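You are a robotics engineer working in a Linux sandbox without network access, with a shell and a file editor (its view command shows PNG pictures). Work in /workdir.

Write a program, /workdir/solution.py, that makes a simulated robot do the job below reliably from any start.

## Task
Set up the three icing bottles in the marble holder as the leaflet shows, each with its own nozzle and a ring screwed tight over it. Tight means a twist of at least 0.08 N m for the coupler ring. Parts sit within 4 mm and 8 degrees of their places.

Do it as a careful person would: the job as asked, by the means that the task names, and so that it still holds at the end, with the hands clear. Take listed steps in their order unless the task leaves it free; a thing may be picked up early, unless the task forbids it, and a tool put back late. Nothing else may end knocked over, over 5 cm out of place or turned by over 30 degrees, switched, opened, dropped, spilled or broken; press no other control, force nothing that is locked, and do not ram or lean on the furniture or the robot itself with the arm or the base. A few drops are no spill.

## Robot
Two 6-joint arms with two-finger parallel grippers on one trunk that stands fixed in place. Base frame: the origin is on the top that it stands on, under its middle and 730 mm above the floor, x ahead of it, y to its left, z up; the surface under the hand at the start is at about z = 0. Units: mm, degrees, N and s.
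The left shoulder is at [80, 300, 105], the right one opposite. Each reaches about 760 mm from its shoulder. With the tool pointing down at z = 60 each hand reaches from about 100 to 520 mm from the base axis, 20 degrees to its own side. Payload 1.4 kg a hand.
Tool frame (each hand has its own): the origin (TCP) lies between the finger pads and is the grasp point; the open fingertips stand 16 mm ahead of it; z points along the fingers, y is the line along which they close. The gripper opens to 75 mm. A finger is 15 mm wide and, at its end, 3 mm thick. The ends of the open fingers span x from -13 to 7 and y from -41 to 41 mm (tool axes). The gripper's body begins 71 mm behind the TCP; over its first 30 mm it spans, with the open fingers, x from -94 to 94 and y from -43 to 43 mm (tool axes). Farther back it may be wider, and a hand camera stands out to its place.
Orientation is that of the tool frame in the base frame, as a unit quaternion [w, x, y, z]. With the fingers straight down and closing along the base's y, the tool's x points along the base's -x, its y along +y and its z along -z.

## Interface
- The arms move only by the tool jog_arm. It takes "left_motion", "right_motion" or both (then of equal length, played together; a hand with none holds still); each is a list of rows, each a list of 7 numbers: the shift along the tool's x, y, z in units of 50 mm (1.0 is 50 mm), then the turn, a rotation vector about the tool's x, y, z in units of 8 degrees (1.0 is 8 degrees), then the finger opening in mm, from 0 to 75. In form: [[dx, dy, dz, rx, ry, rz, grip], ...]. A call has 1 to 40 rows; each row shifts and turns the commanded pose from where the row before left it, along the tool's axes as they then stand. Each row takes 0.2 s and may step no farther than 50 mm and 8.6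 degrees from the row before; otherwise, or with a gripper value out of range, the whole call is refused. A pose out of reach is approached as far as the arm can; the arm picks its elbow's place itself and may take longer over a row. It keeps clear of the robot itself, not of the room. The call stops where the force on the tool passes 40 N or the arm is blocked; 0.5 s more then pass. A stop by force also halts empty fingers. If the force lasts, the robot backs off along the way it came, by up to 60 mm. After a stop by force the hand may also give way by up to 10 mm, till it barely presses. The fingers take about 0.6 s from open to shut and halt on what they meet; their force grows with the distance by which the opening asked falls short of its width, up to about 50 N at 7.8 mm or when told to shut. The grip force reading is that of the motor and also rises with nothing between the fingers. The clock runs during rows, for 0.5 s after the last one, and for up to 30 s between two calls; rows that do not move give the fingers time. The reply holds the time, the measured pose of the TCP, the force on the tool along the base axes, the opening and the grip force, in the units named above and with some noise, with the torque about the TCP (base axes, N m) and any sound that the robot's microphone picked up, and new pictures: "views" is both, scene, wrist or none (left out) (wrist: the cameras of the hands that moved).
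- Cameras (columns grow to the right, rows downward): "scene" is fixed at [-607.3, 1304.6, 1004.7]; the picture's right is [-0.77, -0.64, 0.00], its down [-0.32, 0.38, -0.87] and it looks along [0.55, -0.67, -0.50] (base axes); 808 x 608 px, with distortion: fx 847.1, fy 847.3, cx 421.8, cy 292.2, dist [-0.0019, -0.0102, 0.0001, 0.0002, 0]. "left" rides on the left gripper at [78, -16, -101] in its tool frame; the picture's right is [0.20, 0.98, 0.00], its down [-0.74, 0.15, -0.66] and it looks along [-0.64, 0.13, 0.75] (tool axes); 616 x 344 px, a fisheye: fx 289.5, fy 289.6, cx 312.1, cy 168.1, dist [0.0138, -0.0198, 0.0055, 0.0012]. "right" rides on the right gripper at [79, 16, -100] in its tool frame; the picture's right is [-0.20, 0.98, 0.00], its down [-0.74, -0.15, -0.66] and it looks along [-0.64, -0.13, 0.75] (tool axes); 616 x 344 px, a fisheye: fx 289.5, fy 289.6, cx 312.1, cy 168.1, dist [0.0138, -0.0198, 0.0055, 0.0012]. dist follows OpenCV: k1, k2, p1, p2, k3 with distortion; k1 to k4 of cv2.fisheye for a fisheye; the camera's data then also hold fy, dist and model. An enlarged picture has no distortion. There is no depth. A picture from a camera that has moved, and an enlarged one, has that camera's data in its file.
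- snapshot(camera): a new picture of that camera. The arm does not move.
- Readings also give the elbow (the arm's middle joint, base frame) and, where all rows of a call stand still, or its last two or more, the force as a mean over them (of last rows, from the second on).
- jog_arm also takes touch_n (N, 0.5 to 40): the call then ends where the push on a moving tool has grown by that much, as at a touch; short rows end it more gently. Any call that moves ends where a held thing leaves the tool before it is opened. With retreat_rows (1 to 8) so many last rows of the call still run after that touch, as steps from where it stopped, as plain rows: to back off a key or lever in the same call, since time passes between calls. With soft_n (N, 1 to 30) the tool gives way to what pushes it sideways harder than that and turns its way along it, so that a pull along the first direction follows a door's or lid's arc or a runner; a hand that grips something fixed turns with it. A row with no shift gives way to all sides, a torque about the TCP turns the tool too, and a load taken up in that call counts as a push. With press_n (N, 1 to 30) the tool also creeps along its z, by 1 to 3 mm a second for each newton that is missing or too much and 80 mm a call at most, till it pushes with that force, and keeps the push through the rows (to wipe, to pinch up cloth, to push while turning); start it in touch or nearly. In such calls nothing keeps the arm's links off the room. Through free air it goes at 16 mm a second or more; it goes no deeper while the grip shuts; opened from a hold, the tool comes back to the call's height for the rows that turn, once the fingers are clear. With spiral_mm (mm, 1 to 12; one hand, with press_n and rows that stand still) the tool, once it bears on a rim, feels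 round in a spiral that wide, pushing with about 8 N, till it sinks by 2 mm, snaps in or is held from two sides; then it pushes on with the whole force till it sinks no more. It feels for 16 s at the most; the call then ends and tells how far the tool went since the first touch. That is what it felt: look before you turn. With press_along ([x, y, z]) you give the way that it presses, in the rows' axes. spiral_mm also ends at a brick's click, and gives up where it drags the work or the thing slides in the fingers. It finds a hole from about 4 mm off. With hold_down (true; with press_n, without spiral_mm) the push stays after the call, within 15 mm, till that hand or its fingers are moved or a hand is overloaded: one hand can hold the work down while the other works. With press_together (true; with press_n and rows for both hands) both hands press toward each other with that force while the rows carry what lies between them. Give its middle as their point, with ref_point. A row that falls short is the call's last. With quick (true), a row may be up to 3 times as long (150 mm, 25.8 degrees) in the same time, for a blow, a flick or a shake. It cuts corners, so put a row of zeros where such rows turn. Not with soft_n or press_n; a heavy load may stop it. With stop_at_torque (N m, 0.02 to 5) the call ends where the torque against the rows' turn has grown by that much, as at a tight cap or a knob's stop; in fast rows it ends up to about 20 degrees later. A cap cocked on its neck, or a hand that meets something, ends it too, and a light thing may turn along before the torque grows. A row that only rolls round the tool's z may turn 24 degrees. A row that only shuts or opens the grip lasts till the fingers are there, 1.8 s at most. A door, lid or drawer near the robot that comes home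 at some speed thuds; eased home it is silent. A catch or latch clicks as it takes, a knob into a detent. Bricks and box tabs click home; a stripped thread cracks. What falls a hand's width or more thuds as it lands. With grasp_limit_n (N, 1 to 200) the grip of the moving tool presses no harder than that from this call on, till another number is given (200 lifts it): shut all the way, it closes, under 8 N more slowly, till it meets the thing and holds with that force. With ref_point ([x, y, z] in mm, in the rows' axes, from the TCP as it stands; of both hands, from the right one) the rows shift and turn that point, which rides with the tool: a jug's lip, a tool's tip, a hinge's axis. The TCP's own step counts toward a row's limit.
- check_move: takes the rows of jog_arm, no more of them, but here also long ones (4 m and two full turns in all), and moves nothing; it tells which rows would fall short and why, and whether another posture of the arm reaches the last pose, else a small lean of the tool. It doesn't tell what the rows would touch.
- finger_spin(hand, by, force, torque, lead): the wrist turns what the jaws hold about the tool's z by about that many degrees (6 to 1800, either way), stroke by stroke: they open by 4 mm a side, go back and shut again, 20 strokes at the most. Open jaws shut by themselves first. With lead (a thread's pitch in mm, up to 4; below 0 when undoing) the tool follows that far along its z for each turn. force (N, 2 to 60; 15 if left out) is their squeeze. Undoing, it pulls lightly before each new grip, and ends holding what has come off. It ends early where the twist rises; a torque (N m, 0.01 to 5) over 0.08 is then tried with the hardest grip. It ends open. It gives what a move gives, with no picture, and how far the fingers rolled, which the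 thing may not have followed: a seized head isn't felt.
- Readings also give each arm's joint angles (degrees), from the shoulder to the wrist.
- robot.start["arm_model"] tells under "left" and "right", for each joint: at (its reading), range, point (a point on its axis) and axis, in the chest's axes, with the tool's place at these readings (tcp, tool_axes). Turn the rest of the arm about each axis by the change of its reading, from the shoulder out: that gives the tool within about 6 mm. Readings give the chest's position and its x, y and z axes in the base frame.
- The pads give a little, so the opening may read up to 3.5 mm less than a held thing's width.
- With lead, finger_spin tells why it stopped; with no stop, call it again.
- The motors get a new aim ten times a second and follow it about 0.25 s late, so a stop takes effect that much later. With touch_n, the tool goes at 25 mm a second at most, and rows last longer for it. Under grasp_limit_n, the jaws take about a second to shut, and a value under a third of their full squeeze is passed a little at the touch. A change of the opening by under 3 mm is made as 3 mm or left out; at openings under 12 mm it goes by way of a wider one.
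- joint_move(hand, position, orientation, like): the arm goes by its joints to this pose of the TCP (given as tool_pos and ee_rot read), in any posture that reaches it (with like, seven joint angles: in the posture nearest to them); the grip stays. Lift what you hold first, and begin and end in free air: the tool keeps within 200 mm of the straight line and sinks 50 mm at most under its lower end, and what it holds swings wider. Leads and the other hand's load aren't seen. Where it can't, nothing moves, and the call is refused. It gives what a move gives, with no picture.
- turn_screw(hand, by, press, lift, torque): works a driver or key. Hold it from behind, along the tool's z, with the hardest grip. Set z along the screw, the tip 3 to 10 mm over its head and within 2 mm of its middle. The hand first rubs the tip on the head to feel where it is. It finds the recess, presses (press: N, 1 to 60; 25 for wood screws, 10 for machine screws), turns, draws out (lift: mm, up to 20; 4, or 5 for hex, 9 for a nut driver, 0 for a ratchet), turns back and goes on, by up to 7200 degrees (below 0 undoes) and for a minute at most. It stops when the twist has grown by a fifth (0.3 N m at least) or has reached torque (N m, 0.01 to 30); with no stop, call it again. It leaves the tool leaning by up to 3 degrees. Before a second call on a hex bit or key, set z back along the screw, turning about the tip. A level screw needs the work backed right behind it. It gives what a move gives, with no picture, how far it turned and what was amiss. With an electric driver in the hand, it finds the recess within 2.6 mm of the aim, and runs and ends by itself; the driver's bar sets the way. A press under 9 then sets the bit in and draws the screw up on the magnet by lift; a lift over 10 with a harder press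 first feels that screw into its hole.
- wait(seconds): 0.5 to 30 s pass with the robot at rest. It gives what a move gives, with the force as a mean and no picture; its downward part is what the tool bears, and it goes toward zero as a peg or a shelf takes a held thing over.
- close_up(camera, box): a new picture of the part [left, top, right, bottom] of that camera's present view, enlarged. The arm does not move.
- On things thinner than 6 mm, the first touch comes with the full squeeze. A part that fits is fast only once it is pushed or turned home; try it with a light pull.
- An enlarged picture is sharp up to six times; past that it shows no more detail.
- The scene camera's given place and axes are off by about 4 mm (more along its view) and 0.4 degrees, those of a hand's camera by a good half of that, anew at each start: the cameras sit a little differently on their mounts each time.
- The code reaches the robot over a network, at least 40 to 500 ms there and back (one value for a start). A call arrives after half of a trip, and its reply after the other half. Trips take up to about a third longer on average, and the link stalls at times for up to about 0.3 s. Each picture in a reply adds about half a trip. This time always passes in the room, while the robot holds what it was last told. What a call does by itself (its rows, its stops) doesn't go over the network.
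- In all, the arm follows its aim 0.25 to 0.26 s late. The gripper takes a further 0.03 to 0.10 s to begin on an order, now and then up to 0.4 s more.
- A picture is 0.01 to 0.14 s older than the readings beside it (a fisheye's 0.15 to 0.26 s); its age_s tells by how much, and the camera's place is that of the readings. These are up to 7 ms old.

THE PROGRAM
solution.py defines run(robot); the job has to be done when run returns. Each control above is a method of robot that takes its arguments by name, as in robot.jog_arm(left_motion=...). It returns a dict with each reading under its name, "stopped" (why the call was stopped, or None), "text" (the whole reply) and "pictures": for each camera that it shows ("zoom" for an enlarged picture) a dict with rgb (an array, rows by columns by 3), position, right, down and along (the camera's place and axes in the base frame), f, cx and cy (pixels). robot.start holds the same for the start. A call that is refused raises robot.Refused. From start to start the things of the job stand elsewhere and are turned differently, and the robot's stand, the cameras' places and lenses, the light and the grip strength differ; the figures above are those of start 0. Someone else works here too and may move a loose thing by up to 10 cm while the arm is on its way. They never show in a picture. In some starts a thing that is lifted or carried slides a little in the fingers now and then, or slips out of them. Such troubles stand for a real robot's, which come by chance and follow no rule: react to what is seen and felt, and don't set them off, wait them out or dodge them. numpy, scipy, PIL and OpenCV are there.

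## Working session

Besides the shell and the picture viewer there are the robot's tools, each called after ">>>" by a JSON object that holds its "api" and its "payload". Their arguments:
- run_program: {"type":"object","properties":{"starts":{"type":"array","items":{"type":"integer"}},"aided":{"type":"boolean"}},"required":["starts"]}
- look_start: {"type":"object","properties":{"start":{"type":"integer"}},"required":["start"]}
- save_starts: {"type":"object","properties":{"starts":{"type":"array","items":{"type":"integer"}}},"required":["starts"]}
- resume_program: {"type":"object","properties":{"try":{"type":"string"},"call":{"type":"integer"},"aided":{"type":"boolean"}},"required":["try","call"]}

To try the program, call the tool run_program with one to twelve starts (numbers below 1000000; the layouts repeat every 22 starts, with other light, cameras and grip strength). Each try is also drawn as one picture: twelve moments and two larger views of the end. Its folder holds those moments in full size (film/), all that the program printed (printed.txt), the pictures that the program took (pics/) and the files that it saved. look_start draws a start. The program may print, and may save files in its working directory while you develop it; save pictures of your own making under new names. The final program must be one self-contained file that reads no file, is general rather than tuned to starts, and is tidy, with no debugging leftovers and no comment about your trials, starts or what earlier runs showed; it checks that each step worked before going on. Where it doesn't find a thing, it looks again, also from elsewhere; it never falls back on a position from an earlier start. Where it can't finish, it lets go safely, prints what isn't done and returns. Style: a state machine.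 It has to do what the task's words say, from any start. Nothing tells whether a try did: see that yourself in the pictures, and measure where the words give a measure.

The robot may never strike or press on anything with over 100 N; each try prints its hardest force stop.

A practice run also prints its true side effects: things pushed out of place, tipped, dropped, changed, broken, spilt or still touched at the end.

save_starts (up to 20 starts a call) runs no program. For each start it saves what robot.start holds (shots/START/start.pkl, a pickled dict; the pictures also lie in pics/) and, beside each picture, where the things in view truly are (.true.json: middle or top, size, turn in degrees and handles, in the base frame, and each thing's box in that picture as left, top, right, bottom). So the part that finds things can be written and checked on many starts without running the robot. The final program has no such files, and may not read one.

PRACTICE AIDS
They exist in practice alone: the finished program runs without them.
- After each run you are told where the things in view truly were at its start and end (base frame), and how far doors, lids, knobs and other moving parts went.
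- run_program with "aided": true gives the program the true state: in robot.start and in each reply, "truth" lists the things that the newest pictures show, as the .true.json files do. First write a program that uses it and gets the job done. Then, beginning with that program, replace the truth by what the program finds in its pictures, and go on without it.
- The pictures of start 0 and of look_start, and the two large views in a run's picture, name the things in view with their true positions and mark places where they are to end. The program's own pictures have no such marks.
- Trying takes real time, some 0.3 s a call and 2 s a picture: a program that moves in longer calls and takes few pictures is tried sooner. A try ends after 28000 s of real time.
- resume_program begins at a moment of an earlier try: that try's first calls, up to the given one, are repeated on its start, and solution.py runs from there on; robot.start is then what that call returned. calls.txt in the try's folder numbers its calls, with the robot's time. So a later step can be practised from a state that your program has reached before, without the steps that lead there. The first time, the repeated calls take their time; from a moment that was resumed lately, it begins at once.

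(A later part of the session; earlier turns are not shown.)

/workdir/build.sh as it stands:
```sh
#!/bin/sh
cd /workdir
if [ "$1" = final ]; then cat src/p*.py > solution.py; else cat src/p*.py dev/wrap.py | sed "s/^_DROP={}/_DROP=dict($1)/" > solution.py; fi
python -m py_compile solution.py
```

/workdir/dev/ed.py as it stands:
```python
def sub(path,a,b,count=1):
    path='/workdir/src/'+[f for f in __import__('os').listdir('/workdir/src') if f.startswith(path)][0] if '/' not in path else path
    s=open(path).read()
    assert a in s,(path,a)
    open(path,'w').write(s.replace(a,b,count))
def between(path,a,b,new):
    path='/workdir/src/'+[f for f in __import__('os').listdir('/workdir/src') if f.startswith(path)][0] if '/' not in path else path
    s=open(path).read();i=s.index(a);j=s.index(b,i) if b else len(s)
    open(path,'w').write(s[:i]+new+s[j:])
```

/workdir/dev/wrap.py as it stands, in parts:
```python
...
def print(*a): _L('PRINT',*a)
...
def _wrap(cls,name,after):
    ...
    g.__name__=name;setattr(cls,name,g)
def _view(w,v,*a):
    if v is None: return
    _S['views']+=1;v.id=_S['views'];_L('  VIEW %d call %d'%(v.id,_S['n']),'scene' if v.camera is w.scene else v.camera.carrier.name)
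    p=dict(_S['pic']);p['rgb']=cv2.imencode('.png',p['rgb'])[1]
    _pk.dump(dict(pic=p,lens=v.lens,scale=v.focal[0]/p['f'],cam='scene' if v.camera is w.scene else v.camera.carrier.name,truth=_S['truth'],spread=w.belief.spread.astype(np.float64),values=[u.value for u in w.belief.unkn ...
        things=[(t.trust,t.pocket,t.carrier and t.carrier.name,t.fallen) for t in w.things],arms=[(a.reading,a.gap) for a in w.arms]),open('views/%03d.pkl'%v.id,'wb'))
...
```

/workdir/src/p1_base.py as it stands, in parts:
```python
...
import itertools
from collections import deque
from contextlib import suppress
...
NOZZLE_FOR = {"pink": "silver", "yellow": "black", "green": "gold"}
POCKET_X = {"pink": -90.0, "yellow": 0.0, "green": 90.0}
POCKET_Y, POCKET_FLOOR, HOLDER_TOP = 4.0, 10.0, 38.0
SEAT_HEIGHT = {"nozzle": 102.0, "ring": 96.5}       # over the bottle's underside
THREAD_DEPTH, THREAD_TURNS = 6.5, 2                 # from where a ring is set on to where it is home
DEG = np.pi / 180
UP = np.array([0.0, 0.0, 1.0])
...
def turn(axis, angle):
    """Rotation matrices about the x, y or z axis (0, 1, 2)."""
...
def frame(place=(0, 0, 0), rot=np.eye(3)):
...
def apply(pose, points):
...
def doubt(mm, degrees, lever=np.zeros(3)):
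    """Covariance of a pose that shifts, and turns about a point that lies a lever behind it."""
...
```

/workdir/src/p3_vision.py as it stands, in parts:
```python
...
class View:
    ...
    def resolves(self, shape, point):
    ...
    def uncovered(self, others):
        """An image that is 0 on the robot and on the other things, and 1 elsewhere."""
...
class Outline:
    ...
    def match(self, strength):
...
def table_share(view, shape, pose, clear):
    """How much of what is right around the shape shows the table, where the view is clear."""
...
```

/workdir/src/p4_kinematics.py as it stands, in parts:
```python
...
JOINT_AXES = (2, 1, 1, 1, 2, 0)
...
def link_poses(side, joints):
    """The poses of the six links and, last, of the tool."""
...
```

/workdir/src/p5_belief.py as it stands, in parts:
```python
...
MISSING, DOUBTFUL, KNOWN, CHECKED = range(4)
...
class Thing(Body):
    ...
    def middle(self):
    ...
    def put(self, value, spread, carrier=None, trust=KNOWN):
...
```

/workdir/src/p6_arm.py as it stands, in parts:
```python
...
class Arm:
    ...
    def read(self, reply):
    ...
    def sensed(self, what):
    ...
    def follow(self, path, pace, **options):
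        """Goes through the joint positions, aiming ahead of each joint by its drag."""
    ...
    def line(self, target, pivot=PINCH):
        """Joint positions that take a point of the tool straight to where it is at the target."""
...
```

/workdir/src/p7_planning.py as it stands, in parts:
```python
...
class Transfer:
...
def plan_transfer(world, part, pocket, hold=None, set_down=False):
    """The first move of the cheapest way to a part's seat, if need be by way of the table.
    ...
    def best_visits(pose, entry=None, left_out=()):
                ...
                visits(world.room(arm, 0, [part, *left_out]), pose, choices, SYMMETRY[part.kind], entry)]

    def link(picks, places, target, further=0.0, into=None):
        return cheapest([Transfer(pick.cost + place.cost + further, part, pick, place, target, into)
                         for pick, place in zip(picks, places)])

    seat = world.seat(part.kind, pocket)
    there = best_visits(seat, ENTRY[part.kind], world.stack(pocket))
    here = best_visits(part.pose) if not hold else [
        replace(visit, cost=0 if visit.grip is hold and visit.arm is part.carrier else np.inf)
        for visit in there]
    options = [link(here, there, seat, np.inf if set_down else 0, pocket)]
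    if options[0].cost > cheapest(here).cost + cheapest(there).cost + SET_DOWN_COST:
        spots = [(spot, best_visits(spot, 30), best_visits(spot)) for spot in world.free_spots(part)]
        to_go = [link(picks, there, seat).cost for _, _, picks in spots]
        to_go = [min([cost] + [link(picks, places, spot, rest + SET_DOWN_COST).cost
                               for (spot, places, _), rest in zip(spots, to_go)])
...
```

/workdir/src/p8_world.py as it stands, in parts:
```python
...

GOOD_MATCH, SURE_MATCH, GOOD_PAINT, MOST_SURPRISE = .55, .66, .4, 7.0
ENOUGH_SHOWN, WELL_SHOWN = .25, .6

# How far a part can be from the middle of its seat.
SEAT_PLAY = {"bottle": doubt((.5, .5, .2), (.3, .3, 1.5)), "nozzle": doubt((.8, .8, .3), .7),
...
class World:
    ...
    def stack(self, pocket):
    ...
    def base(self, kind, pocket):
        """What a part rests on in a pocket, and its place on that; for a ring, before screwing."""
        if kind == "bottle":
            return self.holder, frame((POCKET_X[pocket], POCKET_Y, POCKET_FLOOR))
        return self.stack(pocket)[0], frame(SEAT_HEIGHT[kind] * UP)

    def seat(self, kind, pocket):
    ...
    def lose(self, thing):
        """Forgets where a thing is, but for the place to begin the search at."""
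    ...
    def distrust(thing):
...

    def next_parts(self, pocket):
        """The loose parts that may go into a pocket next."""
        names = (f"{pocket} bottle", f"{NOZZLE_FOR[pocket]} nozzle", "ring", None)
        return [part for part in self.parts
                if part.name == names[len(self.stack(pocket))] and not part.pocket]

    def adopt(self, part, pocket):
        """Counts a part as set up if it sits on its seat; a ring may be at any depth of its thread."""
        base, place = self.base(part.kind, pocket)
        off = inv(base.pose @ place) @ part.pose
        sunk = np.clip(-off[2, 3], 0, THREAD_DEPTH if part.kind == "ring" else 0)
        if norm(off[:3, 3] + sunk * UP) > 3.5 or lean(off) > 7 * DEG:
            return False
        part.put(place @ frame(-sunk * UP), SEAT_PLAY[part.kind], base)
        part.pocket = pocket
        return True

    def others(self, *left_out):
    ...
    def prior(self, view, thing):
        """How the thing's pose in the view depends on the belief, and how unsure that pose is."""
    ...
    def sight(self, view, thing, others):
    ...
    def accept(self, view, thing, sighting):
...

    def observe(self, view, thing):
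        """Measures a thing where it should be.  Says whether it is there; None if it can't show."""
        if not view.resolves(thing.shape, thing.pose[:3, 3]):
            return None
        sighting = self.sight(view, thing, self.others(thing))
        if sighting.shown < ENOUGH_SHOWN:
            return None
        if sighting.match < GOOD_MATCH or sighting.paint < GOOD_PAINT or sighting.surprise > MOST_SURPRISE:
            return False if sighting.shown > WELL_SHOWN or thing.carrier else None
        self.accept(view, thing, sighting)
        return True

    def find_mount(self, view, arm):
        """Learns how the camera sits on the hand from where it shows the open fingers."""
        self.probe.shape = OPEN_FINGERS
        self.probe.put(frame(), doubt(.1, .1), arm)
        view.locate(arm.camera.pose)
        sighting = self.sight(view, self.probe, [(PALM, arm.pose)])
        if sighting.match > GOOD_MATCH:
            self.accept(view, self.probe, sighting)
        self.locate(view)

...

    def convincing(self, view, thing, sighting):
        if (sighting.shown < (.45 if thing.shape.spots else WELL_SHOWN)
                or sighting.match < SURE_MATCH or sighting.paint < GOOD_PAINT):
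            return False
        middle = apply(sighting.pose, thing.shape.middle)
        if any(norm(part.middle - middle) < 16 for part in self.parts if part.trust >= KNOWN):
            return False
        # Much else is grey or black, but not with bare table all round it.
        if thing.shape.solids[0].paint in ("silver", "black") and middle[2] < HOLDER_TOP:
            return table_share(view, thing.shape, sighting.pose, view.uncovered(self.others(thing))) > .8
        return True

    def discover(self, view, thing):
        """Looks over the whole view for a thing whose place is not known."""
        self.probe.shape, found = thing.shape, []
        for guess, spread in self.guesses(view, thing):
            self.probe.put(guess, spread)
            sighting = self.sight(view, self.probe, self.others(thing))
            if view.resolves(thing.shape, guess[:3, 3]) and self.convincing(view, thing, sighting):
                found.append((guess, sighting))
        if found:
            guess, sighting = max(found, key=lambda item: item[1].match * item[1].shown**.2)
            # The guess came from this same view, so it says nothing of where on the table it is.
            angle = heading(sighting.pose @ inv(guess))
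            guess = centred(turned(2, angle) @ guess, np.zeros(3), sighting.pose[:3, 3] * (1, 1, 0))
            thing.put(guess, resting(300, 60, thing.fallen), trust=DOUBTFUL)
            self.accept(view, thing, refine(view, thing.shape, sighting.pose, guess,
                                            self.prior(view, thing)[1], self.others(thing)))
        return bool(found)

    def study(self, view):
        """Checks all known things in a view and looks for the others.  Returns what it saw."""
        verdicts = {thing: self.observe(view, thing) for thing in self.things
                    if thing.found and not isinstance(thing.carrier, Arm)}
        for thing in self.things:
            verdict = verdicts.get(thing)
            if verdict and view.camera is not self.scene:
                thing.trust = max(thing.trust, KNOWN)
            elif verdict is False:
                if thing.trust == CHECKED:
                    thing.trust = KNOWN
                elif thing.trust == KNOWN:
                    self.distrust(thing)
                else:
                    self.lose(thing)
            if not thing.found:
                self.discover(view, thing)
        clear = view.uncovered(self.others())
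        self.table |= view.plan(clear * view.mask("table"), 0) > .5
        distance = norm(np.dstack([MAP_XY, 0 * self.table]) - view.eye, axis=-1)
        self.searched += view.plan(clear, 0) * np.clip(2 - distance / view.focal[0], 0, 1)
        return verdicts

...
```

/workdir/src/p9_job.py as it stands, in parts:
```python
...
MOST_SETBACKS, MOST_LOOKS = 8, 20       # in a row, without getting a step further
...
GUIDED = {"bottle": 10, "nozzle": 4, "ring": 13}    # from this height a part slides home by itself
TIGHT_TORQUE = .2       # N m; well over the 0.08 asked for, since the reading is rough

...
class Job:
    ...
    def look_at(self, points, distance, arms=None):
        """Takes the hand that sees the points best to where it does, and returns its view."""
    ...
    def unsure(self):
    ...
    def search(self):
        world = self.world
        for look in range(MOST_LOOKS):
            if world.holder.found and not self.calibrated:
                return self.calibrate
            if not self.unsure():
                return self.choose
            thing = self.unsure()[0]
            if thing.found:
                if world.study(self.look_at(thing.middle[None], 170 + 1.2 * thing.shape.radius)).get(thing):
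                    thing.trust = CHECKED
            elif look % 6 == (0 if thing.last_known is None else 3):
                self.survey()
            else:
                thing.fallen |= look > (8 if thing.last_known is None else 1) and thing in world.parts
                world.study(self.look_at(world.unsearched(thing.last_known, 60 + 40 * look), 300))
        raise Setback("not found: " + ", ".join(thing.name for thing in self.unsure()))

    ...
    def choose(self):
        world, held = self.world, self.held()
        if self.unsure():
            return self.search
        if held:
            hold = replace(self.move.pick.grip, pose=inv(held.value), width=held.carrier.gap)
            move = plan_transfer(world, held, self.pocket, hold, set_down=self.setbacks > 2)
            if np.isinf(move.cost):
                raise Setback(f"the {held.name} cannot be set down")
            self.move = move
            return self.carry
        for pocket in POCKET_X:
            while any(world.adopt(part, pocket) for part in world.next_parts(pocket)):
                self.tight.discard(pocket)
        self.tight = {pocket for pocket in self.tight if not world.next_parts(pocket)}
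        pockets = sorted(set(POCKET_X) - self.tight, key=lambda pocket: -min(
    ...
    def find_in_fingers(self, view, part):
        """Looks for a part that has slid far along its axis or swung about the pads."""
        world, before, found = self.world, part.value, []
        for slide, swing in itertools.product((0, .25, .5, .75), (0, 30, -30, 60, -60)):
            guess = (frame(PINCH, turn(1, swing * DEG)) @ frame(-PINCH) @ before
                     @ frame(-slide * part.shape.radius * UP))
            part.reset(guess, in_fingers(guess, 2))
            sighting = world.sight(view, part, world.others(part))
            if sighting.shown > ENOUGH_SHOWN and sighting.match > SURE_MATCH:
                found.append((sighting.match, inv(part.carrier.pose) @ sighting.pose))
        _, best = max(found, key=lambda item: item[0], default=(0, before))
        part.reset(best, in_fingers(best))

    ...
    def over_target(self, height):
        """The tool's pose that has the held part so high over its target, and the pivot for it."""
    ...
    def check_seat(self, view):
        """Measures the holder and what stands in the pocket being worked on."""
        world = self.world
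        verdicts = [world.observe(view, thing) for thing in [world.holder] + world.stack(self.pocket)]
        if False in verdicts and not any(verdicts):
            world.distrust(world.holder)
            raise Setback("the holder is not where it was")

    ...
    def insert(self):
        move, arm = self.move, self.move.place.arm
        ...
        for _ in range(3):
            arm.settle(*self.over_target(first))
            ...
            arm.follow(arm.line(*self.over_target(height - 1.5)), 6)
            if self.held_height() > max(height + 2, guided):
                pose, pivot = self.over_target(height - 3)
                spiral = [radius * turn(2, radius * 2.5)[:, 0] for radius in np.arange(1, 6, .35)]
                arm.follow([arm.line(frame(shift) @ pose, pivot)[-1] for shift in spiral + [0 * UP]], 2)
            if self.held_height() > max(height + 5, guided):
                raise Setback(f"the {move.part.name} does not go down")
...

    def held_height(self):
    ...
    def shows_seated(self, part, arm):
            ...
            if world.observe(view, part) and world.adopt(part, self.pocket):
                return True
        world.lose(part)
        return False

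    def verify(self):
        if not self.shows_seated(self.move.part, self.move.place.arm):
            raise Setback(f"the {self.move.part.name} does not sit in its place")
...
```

```bash
cd /workdir; sed -n '75,209p' src/p2_shapes.py
```

```text
class Block:
    """A box with rounded upright edges, for clearance; its pose is its middle."""
    pose: np.ndarray
    half: np.ndarray
    rounding: float = 0.0

    @staticmethod
    def upright(half_x, half_y, low, high, rounding=0.0, at=(0, 0)):
        return Block(frame((*at, (low + high) / 2)),
                     np.array([half_x, half_y, (high - low) / 2]), rounding)

    @staticmethod
    def post(radius, low, high, at=(0, 0)):
        return Block.upright(radius, radius, low, high, radius, at)

    def moved(self, pose):
        return Block(pose @ self.pose, self.half, self.rounding)

    def distance(self, points):
        beyond = np.abs((points - self.pose[:3, 3]) @ self.pose[:3, :3]) - self.half
        flat = beyond[..., :2] + self.rounding
        side = norm(np.maximum(flat, 0), axis=-1) + np.minimum(flat.max(-1), 0) - self.rounding
        outside = np.hypot(np.maximum(side, 0), np.maximum(beyond[..., 2], 0))
        return outside + np.minimum(np.maximum(side, beyond[..., 2]), 0)


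class Shape:
    """A rigid thing: its solids and edges to see it by, and blocks to keep clear of."""

    def __init__(self, solids, lines=(), spacing=2.0, blocks=(), spots=()):
        self.solids, self.blocks, self.spots = solids, blocks, spots
        groups = [solid.edges(spacing) for solid in solids]
        for owner, samples in lines:
            groups[owner] += samples
        self.edges = np.array([sample for group in groups for sample in group])
        self.owner = np.repeat(np.arange(len(groups)), [len(group) for group in groups])
        self.points = np.vstack([solid.points for solid in solids])
        self.middle = (self.points.min(0) + self.points.max(0)) / 2
        self.radius = norm(self.points - self.middle, axis=1).max()

    def outline(self, eye):
        """The edge samples that show from the eye, which is given in the shape's frame."""
        sight = unit(eye - self.edges[:, 0])
        facing = np.einsum("nfk,nk->nf", self.edges[:, 3:5], sight) > 0
        shown = np.flatnonzero(facing[:, 0] != facing[:, 1])
        for index, solid in enumerate(self.solids):
            hidden = solid.hides(eye, self.edges[shown, 0], 0.2) & (self.owner[shown] != index)
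            shown = shown[~hidden]
        return self.edges[shown]

    def hides(self, pose, eye, points, margin):
        hidden = np.zeros(len(points), bool)
        aside = norm(np.cross(apply(pose, self.middle) - eye, unit(points - eye)), axis=1)
        near = aside < self.radius + margin
        if near.any():
            back = inv(pose)
            for solid in self.solids:
                hidden[near] |= solid.hides(apply(back, eye), apply(back, points[near]), margin)
        return hidden


def bottle_shape(paint):
    level = rounded_square(21, 8, 67)
    return Shape(
        [Solid(np.vstack([rounded_square(20.3, 7.5, 0), rounded_square(21, 8, 2), level]), paint),
         Solid(np.vstack([level, rounded_square(21, 8, 81), circle(12.6, 88.3)]), "white"),
         Solid(lathe((12.6, 88.3), (13.5, 93), (13.5, 102)), "white"),
         Solid(lathe((9.6, 102), (9.5, 108), (8.1, 112)), "white")],
        [(3, printed_circle(6.1, 112.3, paint))], 3,
        [Block.upright(21, 21, 0, 86, 8), Block.post(13.5, 86, 102), Block.post(10, 102, 112)])


def nozzle_shape(paint):
    return Shape([Solid(lathe((12.1, 1.2), (11.8, 12), (9, 27), (5.7, 42)), paint),
                  Solid(lathe((13.4, 0), (13.4, 1.2)), paint)],
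                 blocks=[Block.post(13, 0, 16), Block.post(11, 16, 29), Block.post(8, 29, 42)])


def ring_shape():
    return Shape([Solid(lathe((18.7, 0), (18.7, 16), (17, 18)), "white")],
                 [(0, printed_circle(12.5, 18, "black")),
                  (0, printed_circle(14.5, 0, "black", face=-UP))],
                 blocks=[Block.post(18.7, 0, 18)])


def holder_shape():
    lines, spots = [], []
    for paint, x in POCKET_X.items():
        spots.append((paint, np.array([x, -34, HOLDER_TOP])))
        lines += printed_circle(8.05, HOLDER_TOP, paint, (x, -34))
        for k in range(4):
            side = frame((x, POCKET_Y, HOLDER_TOP), turn(2, k * np.pi / 2))
            out, chamfer = side[:3, 0], unit(UP - side[:3, 0])
            rim = apply(side, corners([24.75], [-17, 17], [0]))
            throat = apply(side, corners([21.75], [-17, 17], [-3]))
            lines += edge_samples(*rim, out, UP, chamfer, "black", 5)
            lines += edge_samples(*throat, out, chamfer, np.zeros(3), "black", 5)
    return Shape([Solid(corners((-140, 140), (-46, 46), (0, HOLDER_TOP)), "marble")],
                 [(0, lines)], 5, [Block.upright(140, 46, 0, HOLDER_TOP)], spots)


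def leaflet_shape():
    """The board on its stand; the printed bottles are its spots.  All behind it is kept out of."""
    board = frame((0, -96.5, 2), turn(0, 58 * DEG))
    spots = [(paint, apply(board, (x, y, 0))) for paint, x, y in (
        ("pink", -40, 201), ("yellow", -2, 195), ("green", 33, 189),
        ("pink", -39, 72), ("yellow", -4, 65), ("green", 33, 60))]
    return Shape([Solid(apply(board, corners((-210, 210), (0, 303), (-2, 0))), "paper"),
                  Solid(corners((-210, 210), (-94, 96.5), (0, 2)), "marble")], (), 10,
                 [Block(board @ frame((0, 150, -60)), np.array([214, 158, 64])),
                  Block.upright(900, 100, 0, 900, at=(0, 230))], spots)


def finger_shape(side):
    """One finger in the tool frame, with its pad at y = 0."""
    tip = corners((6.7, -5.6), (.3, 3), [16])
    waist = corners((7, -27.8), (.6, 7.7), [-11.7])
    root = np.vstack([[(7, 25.3, -53.9)], corners([7], (4, 25.2), [-62]),
                      corners([-94], (9, 20), (-55, -70))])
    return Shape([Solid(np.vstack(points) * (1, side, 1), "black")
                  for points in ((tip, waist), (waist, root))])


BOTTLES = {paint: bottle_shape(paint) for paint in NOZZLE_FOR}
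NOZZLES = {paint: nozzle_shape(paint) for paint in NOZZLE_FOR.values()}
RING, HOLDER, LEAFLET = ring_shape(), holder_shape(), leaflet_shape()
# The ways a part can rest on the table; the first is upright.
RESTS = {"bottle": [frame(), frame(21 * UP, turn(1, 90 * DEG))],
         "nozzle": [frame(), frame(13.3 * UP, turn(1, 100 * DEG))],
         "ring": [frame(), frame(18.5 * UP, turn(1, 90 * DEG)), frame(18 * UP, turn(1, 180 * DEG))]}
FINGERS = {side: finger_shape(side) for side in (1, -1)}
OPEN_FINGERS = Shape([Solid(solid.points + (0, 37.5 * side, 0), "black")
                      for side, finger in FINGERS.items() for solid in finger.solids])
PALM = Shape([Solid(corners((-94, 8), (-70, 70), (-95, -61)), "black"),
              Solid(corners((-94, -50), (-45, 45), (-70, -47)), "black")], spacing=50)
```

```bash
cd /workdir; cat src/p3_vision.py
```

```text
# -------------------------------------------------------------------------------- vision

MAP_CELL = 3.0
MAP_XY = np.stack(np.meshgrid(np.arange(-200, 930, MAP_CELL), np.arange(-870, 870, MAP_CELL),
                              indexing="ij"), -1)


def sample(image, pixels):
    """Bilinear lookup; pixels outside the picture give zero."""
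    grid = pixels.astype(np.float32).reshape(len(pixels), -1, 2)
    return cv2.remap(image, grid, None, cv2.INTER_LINEAR).reshape(pixels.shape[:-1] + image.shape[2:])


def blur(image, sigma):
    return cv2.GaussianBlur(image.astype(np.float32), (0, 0), sigma)


def reported_pose(picture):
    axes = np.c_[picture["right"], picture["down"], picture["along"]]
    return frame(picture["position"], Rotation.from_matrix(axes).as_matrix())


class View:
    """A picture, the camera it was taken by, and the robot's own parts that may be in it."""

    def __init__(self, camera, picture, lens=np.eye(4), scale=1.0):
        self.camera, self.lens = camera, lens
        self.locate(camera.pose)
        self.focal = np.array([picture["f"], picture.get("fy", picture["f"])]) * scale
        self.centre = (np.array([picture["cx"], picture["cy"]]) + .5) * scale - .5
        self.fisheye = picture.get("model") == "fisheye"
        self.distortion = picture.get("dist", np.zeros(4))
        self.rgb = blur(cv2.resize(np.asarray(picture["rgb"]), None, fx=scale, fy=scale,
                                   interpolation=cv2.INTER_AREA), 0.7)
        self.size = np.array(self.rgb.shape[1::-1])
        self.log = np.log(self.rgb + 20)
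        self.slopes, self.masks = {}, {}

    def locate(self, camera_pose, shapes=(), balls=np.zeros((0, 4))):
        self.pose = camera_pose @ self.lens
        self.eye, self.shapes, self.balls = self.pose[:3, 3], list(shapes), balls

    def project(self, points):
        local = (points - self.eye) @ self.pose[:3, :3]
        radius, k = np.hypot(local[..., 0], local[..., 1]) + 1e-9, self.distortion
        if self.fisheye:
            t = np.minimum(np.arctan2(radius, local[..., 2]), 1.5)
            t = t * (1 + t**2 * (k[0] + t**2 * (k[1] + t**2 * (k[2] + t**2 * k[3]))))
        else:
            t = np.minimum(radius / np.maximum(local[..., 2], 1e-6), 4)
            square = np.minimum(t**2, 1)
            t = t * (1 + square * (k[0] + square * k[1]))
        return self.centre + self.focal * local[..., :2] * (t / radius)[..., None]

    def pixel_size(self, point):
        return norm(point - self.eye) / self.focal[0]

    def resolves(self, shape, point):
        return shape.radius > 14 * self.pixel_size(point)

    def within(self, pixels, border=4):
        inside = ((pixels >= border) & (pixels < self.size - border)).all(-1)
        return inside & (not self.fisheye or norm(pixels - self.centre, axis=-1) < .5 * self.size[0])

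    def sees(self, points, others):
        """Which points are in the picture and hidden by neither the robot nor the other things."""
        clear = self.within(self.project(points))
        for shape, pose in self.shapes + others:
            clear &= ~shape.hides(pose, self.eye, points, 1.0)
        rays, to_balls = unit(points - self.eye), self.balls[:, :3] - self.eye
        along = np.clip(rays @ to_balls.T, 0, norm(points - self.eye, axis=1)[:, None])
        gap = norm(rays[:, None] * along[..., None] - to_balls, axis=-1)
        return clear & (gap > self.balls[:, 3]).all(1)

    def edge_strength(self, pixels, normals, contrast, sigma):
        """How well the picture shows an edge of the given direction and contrast at the pixels."""
        if sigma not in self.slopes:
            smooth = blur(self.log, sigma) if sigma else self.log
            self.slopes[sigma] = [cv2.Sobel(smooth, cv2.CV_32F, *way) * (1 + sigma / 2) / 8
                                  for way in ((1, 0), (0, 1))]
        right, down = (sample(slope, pixels) for slope in self.slopes[sigma])
        nx, ny = normals.astype(np.float32).T[..., None, None]
        across, along = right * nx + down * ny, down * nx - right * ny
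        expected = -np.einsum("nsc,nc->ns", across, contrast.astype(np.float32))
        total, sideways = (np.einsum("nsc,nsc->ns", v, v) for v in (across, along))
        unexpected = np.where(contrast.any(1), .25, 1.5)[:, None] * np.sqrt(total)
        return np.maximum(expected, unexpected) * (total / (total + 2 * sideways + 1e-9))**2

    def mask(self, paint):
        """Where the picture shows a paint, or the table.  Hues are taken against the table's."""
        if not self.masks:
            red, green, blue = np.moveaxis(np.log(self.rgb + 8), -1, 0)
            warm, leafy, light = red - blue, green - (red + blue) / 2, (red + green + blue) / 3
            bluish = (warm < -.15) & (light > 3.9) & (np.abs(leafy) < .18)
            if bluish.mean() > .02:
                warm, leafy, light = (c - np.median(c[bluish]) for c in (warm, leafy, light))
            else:
                warm, light = warm + .4, light - np.median(light)
            grey = (warm > .2) & (warm < .8) & (np.abs(leafy + .04) < .13)
            self.masks = {
                "table": (np.abs(warm) < .2) & (np.abs(leafy) < .07) & (light > -.7),
                "pink": (leafy < -.19) & (warm > .4),
                "yellow": (warm > .9) & (leafy > .05) & (red > green - .1),
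                "gold": (warm > .65) & (leafy > .02) & (red > green - .1),
                "green": (leafy > .16) & (green > red + .12),
                "black": light < -.8,
                "white": grey & (light > -.25),
                "marble": grey,
                "silver": (light > -.9) & ((warm < .75) | (leafy < 0)),
                "detail": np.clip(norm(blur(self.log, .7) - blur(self.log, 2.2), axis=-1) * 40 - .6, 0, 1)}
            self.masks["paper"] = ~self.masks["table"]
        return self.masks[paint].astype(np.float32)

    def plan(self, image, z):
        """The image laid out on the table's map, as if all it shows were at this height."""
        points = np.dstack([MAP_XY, np.full(MAP_XY.shape[:2], float(z))])
        pixels = self.project(points)
        return sample(image, pixels) * (self.within(pixels) & (unit(self.eye - points)[..., 2] > .2))

    def uncovered(self, others):
        """An image that is 0 on the robot and on the other things, and 1 elsewhere."""
        image = np.ones(self.rgb.shape[:2], np.float32)
        ball = unit(corners(*[(-1, -.4, .4, 1)] * 3))
        bodies = [row[:3] + row[3] * ball for row in self.balls if norm(row[:3] - self.eye) > row[3]]
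        bodies += [apply(pose, solid.points + 4 * unit(solid.points - solid.points.mean(0)))
                   for shape, pose in self.shapes + others for solid in shape.solids]
        for points in bodies:
            if (unit(points - self.eye) @ self.pose[:3, 2]).mean() > .25:
                cv2.fillConvexPoly(image, cv2.convexHull(self.project(points).astype(np.int32)), 0)
        return image


@dataclass
class Sighting:
    pose: np.ndarray
    match: float = 0.0      # share of the outline in view that lies on edges of the picture
    shown: float = 0.0      # share of the outline that is in view
    information: np.ndarray = None
    paint: float = 0.0      # share of the thing that shows its colour
    surprise: float = 0.0   # by how many standard deviations it is off the expected pose


class Outline:
    """A shape's visible outline at a pose, in a view."""

    def __init__(self, view, shape, pose, others, most=400):
        edges = shape.outline(apply(inv(pose), view.eye))
        clear = view.sees(apply(pose, edges[:, 0]), others)
        edges = edges[clear][::clear.sum() // most + 1]
        self.shown, self.count, self.contrast = clear.mean(), len(edges), edges[:, 5]
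        points = apply(pose, edges[:, 0])
        self.pixels = view.project(points)
        shift = np.stack([view.project(points + .01 * axis) - self.pixels for axis in np.eye(3)], -1) * 100
        along, outward = (np.einsum("npk,nk->np", shift, edges[:, k] @ pose[:3, :3].T) for k in (1, 2))
        self.weight = np.minimum(norm(along, axis=1) * view.pixel_size(pose[:3, 3]), 1)
        self.normals = unit(along[:, ::-1] * (1, -1))
        self.normals *= np.where((self.normals * outward).sum(1) < 0, -1, 1)[:, None]
        # How each pixel moves with a small step of the pose.
        self.motion = np.concatenate([shift, np.cross((points - pose[:3, 3])[:, None], shift)], -1)

    def across(self, distances):
        return self.pixels[:, None] + self.normals[:, None] * distances[..., None]

    def match(self, strength):
        return self.weight @ np.tanh(strength / .02) / self.weight.sum()


def rough_poses(view, shape, guess, spread, others, keep):
    """Slides the outline over the picture, for a number of poses drawn around the guess."""
    outline = Outline(view, shape, guess, others, 90)
    if outline.count < 8:
        return []
    slide = outline.motion.mean(0)
    scatter = slide @ spread @ slide.T + np.eye(2)
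    gain = spread @ slide.T @ inv(scatter)
    reach = min(2.5 * np.sqrt(np.linalg.eigvalsh(scatter)[-1]), 120)
    step = max(2, int(np.ceil(reach / 18)))
    ticks = np.arange(-(reach // step), reach // step + 1) * step
    shifts = np.stack(np.meshgrid(ticks, ticks), -1).reshape(-1, 2)
    unlikely = ((shifts @ inv(scatter)) * shifts).sum(1)
    shifts, unlikely = shifts[unlikely < 8], unlikely[unlikely < 8]
    draws = np.random.default_rng(0).multivariate_normal(np.zeros(6), spread, 40)
    draws = np.vstack([np.zeros(6), draws - draws @ slide.T @ gain.T])
    change = np.einsum("np,npk,dk->dn", outline.normals, outline.motion, draws)
    tried, found = [], []
    for draw, moved in zip(draws, change):
        if any(np.std(moved - other) < .55 * step for other in tried):
            continue
        tried.append(moved)
        variant = Outline(view, shape, nudged(guess, draw), others, 90)
        if variant.count >= 8:
            strength = view.edge_strength(variant.pixels[:, None] + shifts, variant.normals,
                                          variant.contrast, .6 * step)
            score = variant.match(strength / 2) - .008 * unlikely
            found.append((score.max(), nudged(guess, draw + gain @ shifts[score.argmax()])))
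    return [pose for _, pose in sorted(found, key=lambda item: -item[0])[:keep]]


def refine(view, shape, pose, guess, spread, others):
    """Pulls the outline onto the picture's edges, with the guess as a prior."""
    prior, window = inv(spread), np.arange(-2.5, 2.6, .5)
    for reach in (5, 4, 3, 2, 2, 1.5, 1.5):
        outline = Outline(view, shape, pose, others)
        if outline.count < 8:
            return Sighting(guess)
        steps = np.arange(-2 * reach, 2 * reach + .1, .5)
        strength = view.edge_strength(outline.across(steps), outline.normals, outline.contrast, 0)
        best = (strength * np.exp(-.5 * (steps / reach)**2)).argmax(1)
        miss = steps[best]
        for _ in range(2):
            colours = sample(view.rgb, outline.across(miss[:, None] + window))
            jump = (colours[:, 8] - colours[:, 2])[:, None]
            slope = np.maximum((np.diff(colours, axis=1) * jump).sum(-1), 0)**2 + 1e-9
            miss = miss + slope @ (window[1:] - .25) / slope.sum(1)
        weight = outline.weight * np.tanh(strength[np.arange(len(best)), best] / .02)**2
        weight = 2 * weight / (1 + (miss / (.35 * reach))**2)
        rows = np.einsum("np,npk->nk", outline.normals, outline.motion)
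        # Blur can move all edges outward or inward alike; that says nothing of the pose.
        weighted = rows.T * weight - np.outer(rows.T @ weight, weight) / (weight.sum() + 8)
        information = weighted @ rows
        pull = weighted @ miss - prior @ offset(pose, guess)
        pose = nudged(pose, np.linalg.solve(information + prior, pull))
    on_edge = strength[np.arange(len(best)), best] * (np.abs(miss) < 1.3)
    return Sighting(pose, outline.match(on_edge), outline.shown, information)


def measure(view, shape, guess, spread, others=(), keep=3):
    """The pose near the guess at which the shape's outline fits the view best."""
    others = list(others)
    fits = [refine(view, shape, pose, guess, spread, others)
            for pose in rough_poses(view, shape, guess, spread, others, keep)]
    return max(fits, key=lambda fit: fit.match, default=Sighting(guess))


def paint_share(view, shape, pose, others):
    """How much of the shape's main solid shows its paint."""
    main, *rest = shape.solids
    points = .8 * shape.edges[shape.owner == 0, 0][::3] + .2 * main.points.mean(0)
    for solid in rest:
        points = points[~solid.hides(apply(inv(pose), view.eye), points, 0)]
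    points = apply(pose, points)[view.sees(apply(pose, points), others)]
    return sample(view.mask(main.paint), view.project(points)).mean() if len(points) > 8 else 1.0


def table_share(view, shape, pose, clear):
    """How much of what is right around the shape shows the table, where the view is clear."""
    around = Outline(view, shape, pose, []).across(2 + np.array([3, 7, 12]) / view.pixel_size(pose[:3, 3]))
    if not len(around):
        return 0.0
    counted = sample(clear, around)
    return (sample(view.mask("table"), around) * counted).sum() / (counted.sum() + .02 * counted.size)


def peaks(plan, size, floor, most):
    """Places on the map where a patch of about this size stands out, the strongest first."""
    sigma = size / MAP_CELL / 3
    relief = blur(plan, sigma) - blur(plan, 2.5 * sigma)
    window = np.ones((2 * int(2 * sigma) + 1,) * 2, np.uint8)
    top = (relief == cv2.dilate(relief, window)) & (relief > floor)
    return MAP_XY[top][np.argsort(-relief[top])[:most]]


def spot_poses(view, shape, slack):
    """Poses on the table at which the shape's coloured spots fall on such spots of the view."""
    model = np.array([complex(*point[:2]) for _, point in shape.spots])
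    seen = [peaks(view.plan(view.mask(paint), point[2]), 18, .08, 14) @ (1, 1j)
            for paint, point in shape.spots]
    found = {}
    for i, j in itertools.combinations(range(len(model)), 2):
        for a, b in itertools.product(seen[i], seen[j]):
            spin = (b - a) / (model[j] - model[i])
            if abs(abs(spin) - 1) * abs(model[j] - model[i]) > slack:
                continue
            expected = a + spin * (model - model[i])
            nearest = np.array([min(places, key=lambda p: abs(p - at), default=np.inf)
                                for places, at in zip(seen, expected)])
            hit = np.abs(nearest - expected) < slack
            ours, theirs = model[hit], nearest[hit]
            angle = np.angle(np.vdot(ours - ours.mean(), theirs - theirs.mean()))
            origins = theirs - ours * np.exp(1j * angle)
            if 2 * hit.sum() >= len(model):
                pose = frame((origins.mean().real, origins.mean().imag, 0), turn(2, angle))
                found[tuple(theirs)] = (origins.std() / slack - hit.sum(), pose)
    return [pose for _, pose in sorted(found.values(), key=lambda item: item[0])[:4]]
```

```bash
cd /workdir/dev; export OMP_NUM_THREADS=1 OPENBLAS_NUM_THREADS=1; python lg.py 017_start34 'silver|STATE (app|sea)|PRINT' 40 92 | cut -c1-130; rm -f ../out/a.png; python show.py 017_start34 85 86
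```

```text
== 017_start34
v40 OBS silver nozzle T None m0.61 s0.39 p0.25 z3.5 d287 [-302.2 -172. -0. ] y0 lean 0/0
v40 STATE approach call 65 cpu 29 green bottle left tilt 20 w42 cost 0.2 -> green [424.9 185.7 10. ]
v43 PRINT Setback in carry: the left arm was stopped: stopped in row 8 (left hand): the held thing left the tool
v43 STATE search call 80 cpu 31
v45 STATE approach call 84 cpu 38 green bottle left tilt 120 w42 cost 17.0 -> None [234.5 31.9 21. ]
v51 STATE search call 104 cpu 40
v52 STATE approach call 106 cpu 41 green bottle right tilt 55 w42 cost 3.7 -> green [425. 185.7 9.8]
v53 OBS silver nozzle T True m0.65 s0.38 p0.55 z3.2 d317 [-302.5 -171. -0. ] y0 lean 0/0
v59 STATE approach call 136 cpu 44 yellow bottle left tilt 10 w42 cost 0.1 -> yellow [335.9 173.1 10.1]
v66 STATE approach call 162 cpu 47 pink bottle left tilt 10 w42 cost 0.2 -> pink [246.5 160.5 10.4]
v72 STATE approach call 182 cpu 49 gold nozzle left tilt 30 w25 cost 0.8 -> green [424.8 186.7 111.7]
v78 STATE approach call 202 cpu 52 black nozzle left tilt 30 w25 cost 0.4 -> yellow [335.8 173.9 112.1]
v84 STATE approach call 220 cpu 54 silver nozzle left tilt 10 w25 cost 6.5 -> pink [246.7 161.1 112.5]
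v85 OBS silver nozzle T True m0.60 s0.38 p0.67 z3.5 d263 [-302.9 -170.5 -0.1] y0 lean 0/0
v86 OBS silver nozzle T None m0.49 s0.33 p0.59 z3.5 d191 [-302.9 -170.5 -0.1] y0 lean 0/0
v86 PRINT Setback in approach: the silver nozzle is not where it was
v86 STATE search call 228 cpu 55
v88 OBS silver nozzle T None m0.38 s0.39 p0.80 z1.6 d298 [-303. -170.6 -0.1] y0 lean 0/0
v89 OBS silver nozzle T True m0.62 s0.38 p0.73 z3.4 d296 [-303.3 -170.4 -0.1] y0 lean 0/0
v89 STATE approach call 234 cpu 56 silver nozzle left tilt 20 w25 cost 6.3 -> pink [246.6 161.2 112.5]
v90 OBS silver nozzle T None m0.52 s0.37 p0.84 z2.5 d259 [-303.3 -170.4 -0.1] y0 lean 0/0
v91 OBS silver nozzle T None m0.36 s0.35 p0.83 z2.4 d190 [-303.3 -170.4 -0.1] y0 lean 0/0
v91 PRINT Setback in approach: the silver nozzle is not where it was
v91 STATE search call 242 cpu 57
v92 OBS silver nozzle T None m1.00 s0.33 p0.32 z3.0 d301 [-303.3 -170.4 -0.1] y0 lean 0/0
```

View /workdir/out/a.png

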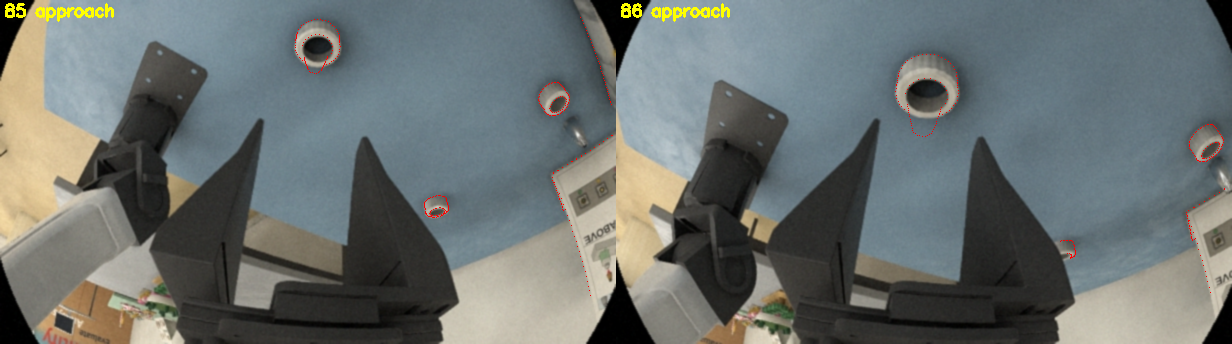

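```bash
cd /workdir/dev; cat > s2.py <<'E'
import re,glob,sys,numpy as np
# insertion traces with a wiggle, and FOUND stats
T,F=[],[]
for path in sorted(glob.glob('/workdir/runs/01[3-9]*/log.txt')):
    L=open(path).read().split('\n');st=None;name=None;tr=[]
    for l in L:
        m=re.match(r'STATE (\w+) call \d+ cpu \d+ ?(.*)',l)
        if m:
            if st=='insert' and any(r>20 for r,_ in tr): print(path.split('/')[-2],name,' '.join('%d:%.0f'%x for x in tr[-7:]),m.group(1))
            st=m.group(1);tr=[]
            if st=='carry': name=m.group(2)[:22]
        m=re.match(r'\s+#\d+ \d+s \w (\d+)rows \[.*?, .*?, (.*?)\]',l)
        if m: tr.append((int(m.group(1)),float(m.group(2))))
        m=re.match(r'\s+FOUND (.*?) m(\S+) s(\S+) \[(.*?)\] \[(.*?)\] y\S+ lean (\d+)',l)
        if m:
            e=np.linalg.norm([float(x) for x in m.group(5).split()]);z=float(m.group(4).split()[2])
            (T if e<25 and not (int(m.group(6))>60 and z>40) else F).append((m.group(1).split()[-1] if 'silver' not in m.group(1) else 'silver',int(m.group(6))>45,z>35,float(m.group(2))))
for n,X in(('true',T),('false',F)):
    for k in sorted(set(x[:3] for x in X)):
        v=[x[3] for x in X if x[:3]==k];print(n,k,len(v),np.percentile(v,[0,10,50,90,100]).round(2))
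E
python s2.py; python lg.py 017_start34 'silver|FOUND ring' 0 40 | cut -c1-130
```

```text
014_start7 pink bottle left tilt  3:115 3:118 3:122 1:122 5:108 29:102 5:86 release
014_start7 silver nozzle left til 4:148 3:150 3:149 3:149 1:149 5:137 29:135 release
014_start7 ring left tilt 30 w36  4:186 1:186 5:169 6:148 4:139 4:139 31:134 release
014_start9 ring left tilt 20 w36  4:179 1:179 6:162 6:142 4:130 4:130 30:128 release
015_start1 ring left tilt 30 w36  3:174 1:174 5:160 6:136 4:128 4:126 31:126 recover
015_start15 yellow bottle left til 3:142 3:145 1:145 5:137 31:127 6:112 29:112 release
015_start15 pink bottle left tilt  3:120 3:118 3:121 1:121 5:109 30:104 6:86 release
015_start2 pink bottle left tilt  3:112 3:113 3:114 1:114 5:100 29:97 6:79 release
015_start2 ring left tilt 20 w36  3:174 1:174 5:157 6:138 4:126 4:122 28:122 release
017_start15 green bottle left tilt 3:143 3:138 3:145 1:146 5:135 29:131 6:114 release
017_start15 yellow bottle left til 3:144 1:144 3:146 1:146 5:137 31:125 5:114 release
true ('bottle', False, False) 28 [0.66 0.87 0.9  0.97 0.99]
true ('bottle', True, False) 2 [0.9  0.9  0.92 0.94 0.95]
true ('holder', False, False) 8 [0.96 0.96 0.98 0.99 1.  ]
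true ('leaflet', False, False) 2 [0.69 0.72 0.84 0.96 0.99]
true ('nozzle', False, False) 17 [0.88 1.   1.   1.   1.  ]
true ('nozzle', False, True) 6 [0.68 0.68 0.74 0.8  0.81]
true ('ring', False, False) 25 [0.89 0.92 0.99 1.   1.  ]
true ('silver', False, False) 7 [0.69 0.72 0.78 0.91 0.95]
true ('silver', False, True) 1 [0.85 0.85 0.85 0.85 0.85]
false ('bottle', True, True) 18 [0.65 0.66 0.7  0.78 0.87]
false ('nozzle', False, True) 2 [0.55 0.58 0.7  0.82 0.85]
false ('nozzle', True, False) 3 [0.65 0.65 0.67 0.84 0.88]
false ('nozzle', True, True) 5 [0.68 0.68 0.72 0.74 0.75]
false ('ring', True, False) 4 [0.72 0.72 0.74 0.81 0.83]
false ('ring', True, True) 38 [0.53 0.63 0.69 0.76 0.92]
false ('silver', False, False) 4 [0.63 0.63 0.7  0.92 0.98]
false ('silver', True, True) 1 [0.63 0.63 0.63 0.63 0.63]
== 017_start34
v3 FOUND silver nozzle m0.77 s1.00 [ 151.8 -101.8 -0. ] [-311.2 -159.8 -0. ] y0 lean 0/0
v4 OBS silver nozzle T True m0.57 s1.00 p0.66 z0.8 d1119 [-310.6 -162.7 -0. ] y0 lean 0/0
v4 FOUND ring m0.99 s1.00 [378.8 57.2 -0. ] [-5.2 15.2 -0. ] y0 lean 0/0
v4 FOUND ring m0.94 s0.82 [150.4 -98.2 -0. ] [-4.6 12.8 -0. ] y0 lean 0/0
v6 OBS silver nozzle T True m0.59 s0.35 p0.64 z1.9 d1118 [-309.6 -162.9 -0. ] y0 lean 0/0
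v6 FOUND ring m0.95 s1.00 [ 464.6 -172. -0. ] [-3.4 17. -0. ] y0 lean 0/0
v12 OBS silver nozzle T None m0.38 s0.39 p0.89 z2.1 d438 [-303. -170.6 -0. ] y0 lean 0/0
v16 OBS silver nozzle T True m0.66 s0.35 p0.66 z1.1 d1120 [-301.9 -171.7 -0. ] y0 lean 0/0
v17 OBS silver nozzle T None m0.53 s0.35 p0.67 z1.6 d1120 [-301.9 -171.8 -0. ] y0 lean 0/0
v19 OBS silver nozzle T None m0.50 s0.35 p0.65 z1.8 d1120 [-301.9 -171.8 -0. ] y0 lean 0/0
v25 OBS silver nozzle T True m0.64 s0.59 p0.41 z3.0 d466 [-302.6 -171.4 -0. ] y0 lean 0/0
v27 OBS silver nozzle T None m0.45 s0.16 p0.97 z0.2 d506 [-302.2 -172. -0. ] y0 lean 0/0
v28 OBS silver nozzle T True m0.69 s0.35 p0.65 z1.1 d1120 [-302.1 -171.9 -0. ] y0 lean 0/0
v29 OBS silver nozzle T None m0.53 s0.35 p0.65 z1.4 d1120 [-302.1 -171.9 -0. ] y0 lean 0/0
v31 OBS silver nozzle T None m0.52 s0.35 p0.63 z1.8 d1120 [-302. -171.9 -0. ] y0 lean 0/0
v40 OBS silver nozzle T None m0.61 s0.39 p0.25 z3.5 d287 [-302.2 -172. -0. ] y0 lean 0/0
```

```bash
cd /workdir/dev; cat > e1.py <<'E'
from ed import *
sub('p1','SEAT_HEIGHT = {"nozzle": 102.0, "ring": 96.5}       # over the bottle\'s underside','SEAT_HEIGHT = {"bottle": 0.0, "nozzle": 102.0, "ring": 96.5}    # over the pocket\'s floor')
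between('p8','GOOD_MATCH, SURE_MATCH','# How far a part can be','''# Shares of a thing's outline that must fit: to follow it, to find a faint thing, to find any other.
GOOD_MATCH, FAINT_MATCH, SURE_MATCH = .55, .66, .8
ENOUGH_SHOWN, WELL_SHOWN, GOOD_PAINT, MOST_SURPRISE = .25, .6, .4, 7.0
''')
sub('p8','''        if kind == "bottle":
            return self.holder, frame((POCKET_X[pocket], POCKET_Y, POCKET_FLOOR))
''','''        if kind == "bottle" or not self.stack(pocket):
            return self.holder, frame((POCKET_X[pocket], POCKET_Y, POCKET_FLOOR + SEAT_HEIGHT[kind]))
''')
between('p8','    def next_parts','    def adopt','''    def at_seat(self, part, pocket):
        return norm((part.pose - self.seat(part.kind, pocket))[:3, 3]) < 35

    def next_parts(self, pocket):
        """The loose parts that may go into a pocket next; one that sits askew there comes alone."""
        names = (f"{pocket} bottle", f"{NOZZLE_FOR[pocket]} nozzle", "ring", None)
        parts = [part for part in self.parts
                 if part.name == names[len(self.stack(pocket))] and not part.pocket]
        return [part for part in parts if self.at_seat(part, pocket)] or parts

''')
between('p8','    def observe','    def find_mount','''    def observe(self, view, thing, telling=WELL_SHOWN):
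        """Measures a thing where it should be, and says whether it is there.

        Says None if it does not fit but less than the telling share of it could show."""
        if not view.resolves(thing.shape, thing.pose[:3, 3]):
            return None
        sighting = self.sight(view, thing, self.others(thing))
        if sighting.shown < ENOUGH_SHOWN:
            return None
        needed = GOOD_MATCH if sighting.paint > GOOD_PAINT else SURE_MATCH
        if sighting.match < needed or sighting.surprise > MOST_SURPRISE:
            return False if sighting.shown > telling else None
        if view.camera is not self.scene and (thing.pocket or self.convincing(view, thing, sighting)):
            thing.trust = min(thing.trust + 1, CHECKED)
        self.accept(view, thing, sighting)
        return True

''')
between('p8','    def convincing','    def discover','''    def rivals(self, thing, pose):
        """The other parts that are believed to be where the thing would be at this pose."""
        return [part for part in self.parts
                if part.found and part is not thing and (not part.pocket or part.kind == thing.kind)
                and norm(part.middle - apply(pose, thing.shape.middle)) < 20]

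    def convincing(self, view, thing, sighting):
        paint = thing.shape.solids[0].paint
        if (sighting.shown < (.4 if thing.shape.spots else WELL_SHOWN) or sighting.paint < GOOD_PAINT
                or sighting.match < (FAINT_MATCH if paint in ("silver", "paper") else SURE_MATCH)
                or any(part.trust >= KNOWN for part in self.rivals(thing, sighting.pose))):
            return False
        # Much else is grey or black, but not with bare table all round it.
        if paint in ("silver", "black") and sighting.pose[2, 3] < 20:
            return table_share(view, thing.shape, sighting.pose, view.uncovered(self.others(thing))) > .8
        return True

''')
sub('p8','''                                            self.prior(view, thing)[1], self.others(thing)))
        return bool(found)
''','''                                            self.prior(view, thing)[1], self.others(thing)))
            for part in self.rivals(thing, thing.pose):
                self.lose(part)
        return bool(found)
''')
between('p8','        for thing in self.things:\n            verdict = verdicts','        clear = view.uncovered(self.others())','''        for thing in self.things:
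            # A part that is set up moves with what it sits on, so that has to show for it to be missed.
            if verdicts.get(thing) is False and (not thing.pocket or verdicts.get(thing.carrier)):
                self.miss(thing)
            if not thing.found:
                self.discover(view, thing)
''')
sub('p8','''    def at_seat''','''    def miss(self, thing):
        if thing.trust == CHECKED:
            thing.trust = KNOWN
        elif thing.trust == KNOWN:
            self.distrust(thing)
        else:
            self.lose(thing)

    def at_seat''')
between('p9','''        for look in range(MOST_LOOKS):''','''            elif look % 6''','''        vain = Counter()
        for look in range(MOST_LOOKS):
            if world.holder.found and not self.calibrated:
                return self.calibrate
            if not self.unsure():
                return self.choose
            thing = self.unsure()[0]
            if thing.found:
                world.study(self.look_at(thing.middle[None], 170 + 1.2 * thing.shape.radius))
                vain[thing] += 1
                if thing.trust == DOUBTFUL and vain[thing] % 4 == 0:
                    world.lose(thing)
''')
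sub('p1','from collections import deque','from collections import Counter, deque')
sub('p9','''        verdicts = [world.observe(view, thing) for thing in [world.holder] + world.stack(self.pocket)]
''','''        verdicts = [world.observe(view, thing, ENOUGH_SHOWN)
                    for thing in [world.holder] + world.stack(self.pocket)]
''')
sub('p9','sighting.match > SURE_MATCH:','sighting.match > FAINT_MATCH:')
sub('p9','''            move = plan_transfer(world, held, self.pocket, hold, set_down=self.setbacks > 2)
''','''            set_down = self.setbacks > 2 or held not in world.next_parts(self.pocket)
            move = plan_transfer(world, held, self.pocket, hold, set_down)
''')
sub('p7','''    here = best_visits(part.pose) if not hold else [''','''    under = world.stack(pocket) if world.at_seat(part, pocket) else ()
    here = best_visits(part.pose, left_out=under) if not hold else [''')
sub('p9','''                return True
        world.lose(part)
        return False
''','''                return True
        part.put(part.pose, doubt(3, 6))
        part.pocket = None
        world.distrust(part)
        return False
''')
sub('p9','''            if self.held_height() > max(height + 2, guided):
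                pose, pivot = self.over_target(height - 3)
                spiral = [radius * turn(2, radius * 2.5)[:, 0] for radius in np.arange(1, 6, .35)]
                arm.follow([arm.line(frame(shift) @ pose, pivot)[-1] for shift in spiral + [0 * UP]], 2)
''','''            if move.pocket and self.held_height() > height + 2:
                pose, pivot = self.over_target(max(height - 3, self.held_height() - 7))
                arm.follow([arm.line(frame(shift) @ pose, pivot)[-1] for shift in WIGGLE], 2.5)
''')
sub('p9','TIGHT_TORQUE =','''# A part that catches on a rim is moved to and fro across the middle, in a widening star.
WIGGLE = [(2.5 + .45 * k) * turn(2, k * 160 * DEG)[:, 0] for k in range(10)] + [np.zeros(3)]
TIGHT_TORQUE =''')
sub('/workdir/dev/wrap.py',"def _view(w,v,*a):","""def _tau(a,r,*x):
    J=np.transpose([np.r_[np.cross(l[:3,k],a.pose[:3,3]-l[:3,3])/1000,l[:3,k]] for l,k in zip(link_poses(a.side,a.joints),JOINT_AXES)])
    _tl.write(' '.join('%.5f'%v for v in np.r_[a.side,a.aim-a.reading,J.T@np.r_[a.sensed('ft_force'),a.sensed('wrist_torque')]])+'\\n');_tl.flush()
_tl=open('tau.txt','w');_wrap(Arm,'jog',_tau)
def _view(w,v,*a):""")
E
python e1.py; cd ..; ./build.sh; grep -n "trust" src/p9_job.py
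```

```text
69:        return [thing for thing in [self.world.holder] + self.world.parts if thing.trust < KNOWN]
114:                if thing.trust == DOUBTFUL and vain[thing] % 4 == 0:
224:            world.distrust(world.holder)
263:            self.world.distrust(part)
279:        world.distrust(part)
389:            world.lose(part) if part.carrier else world.distrust(part)
```

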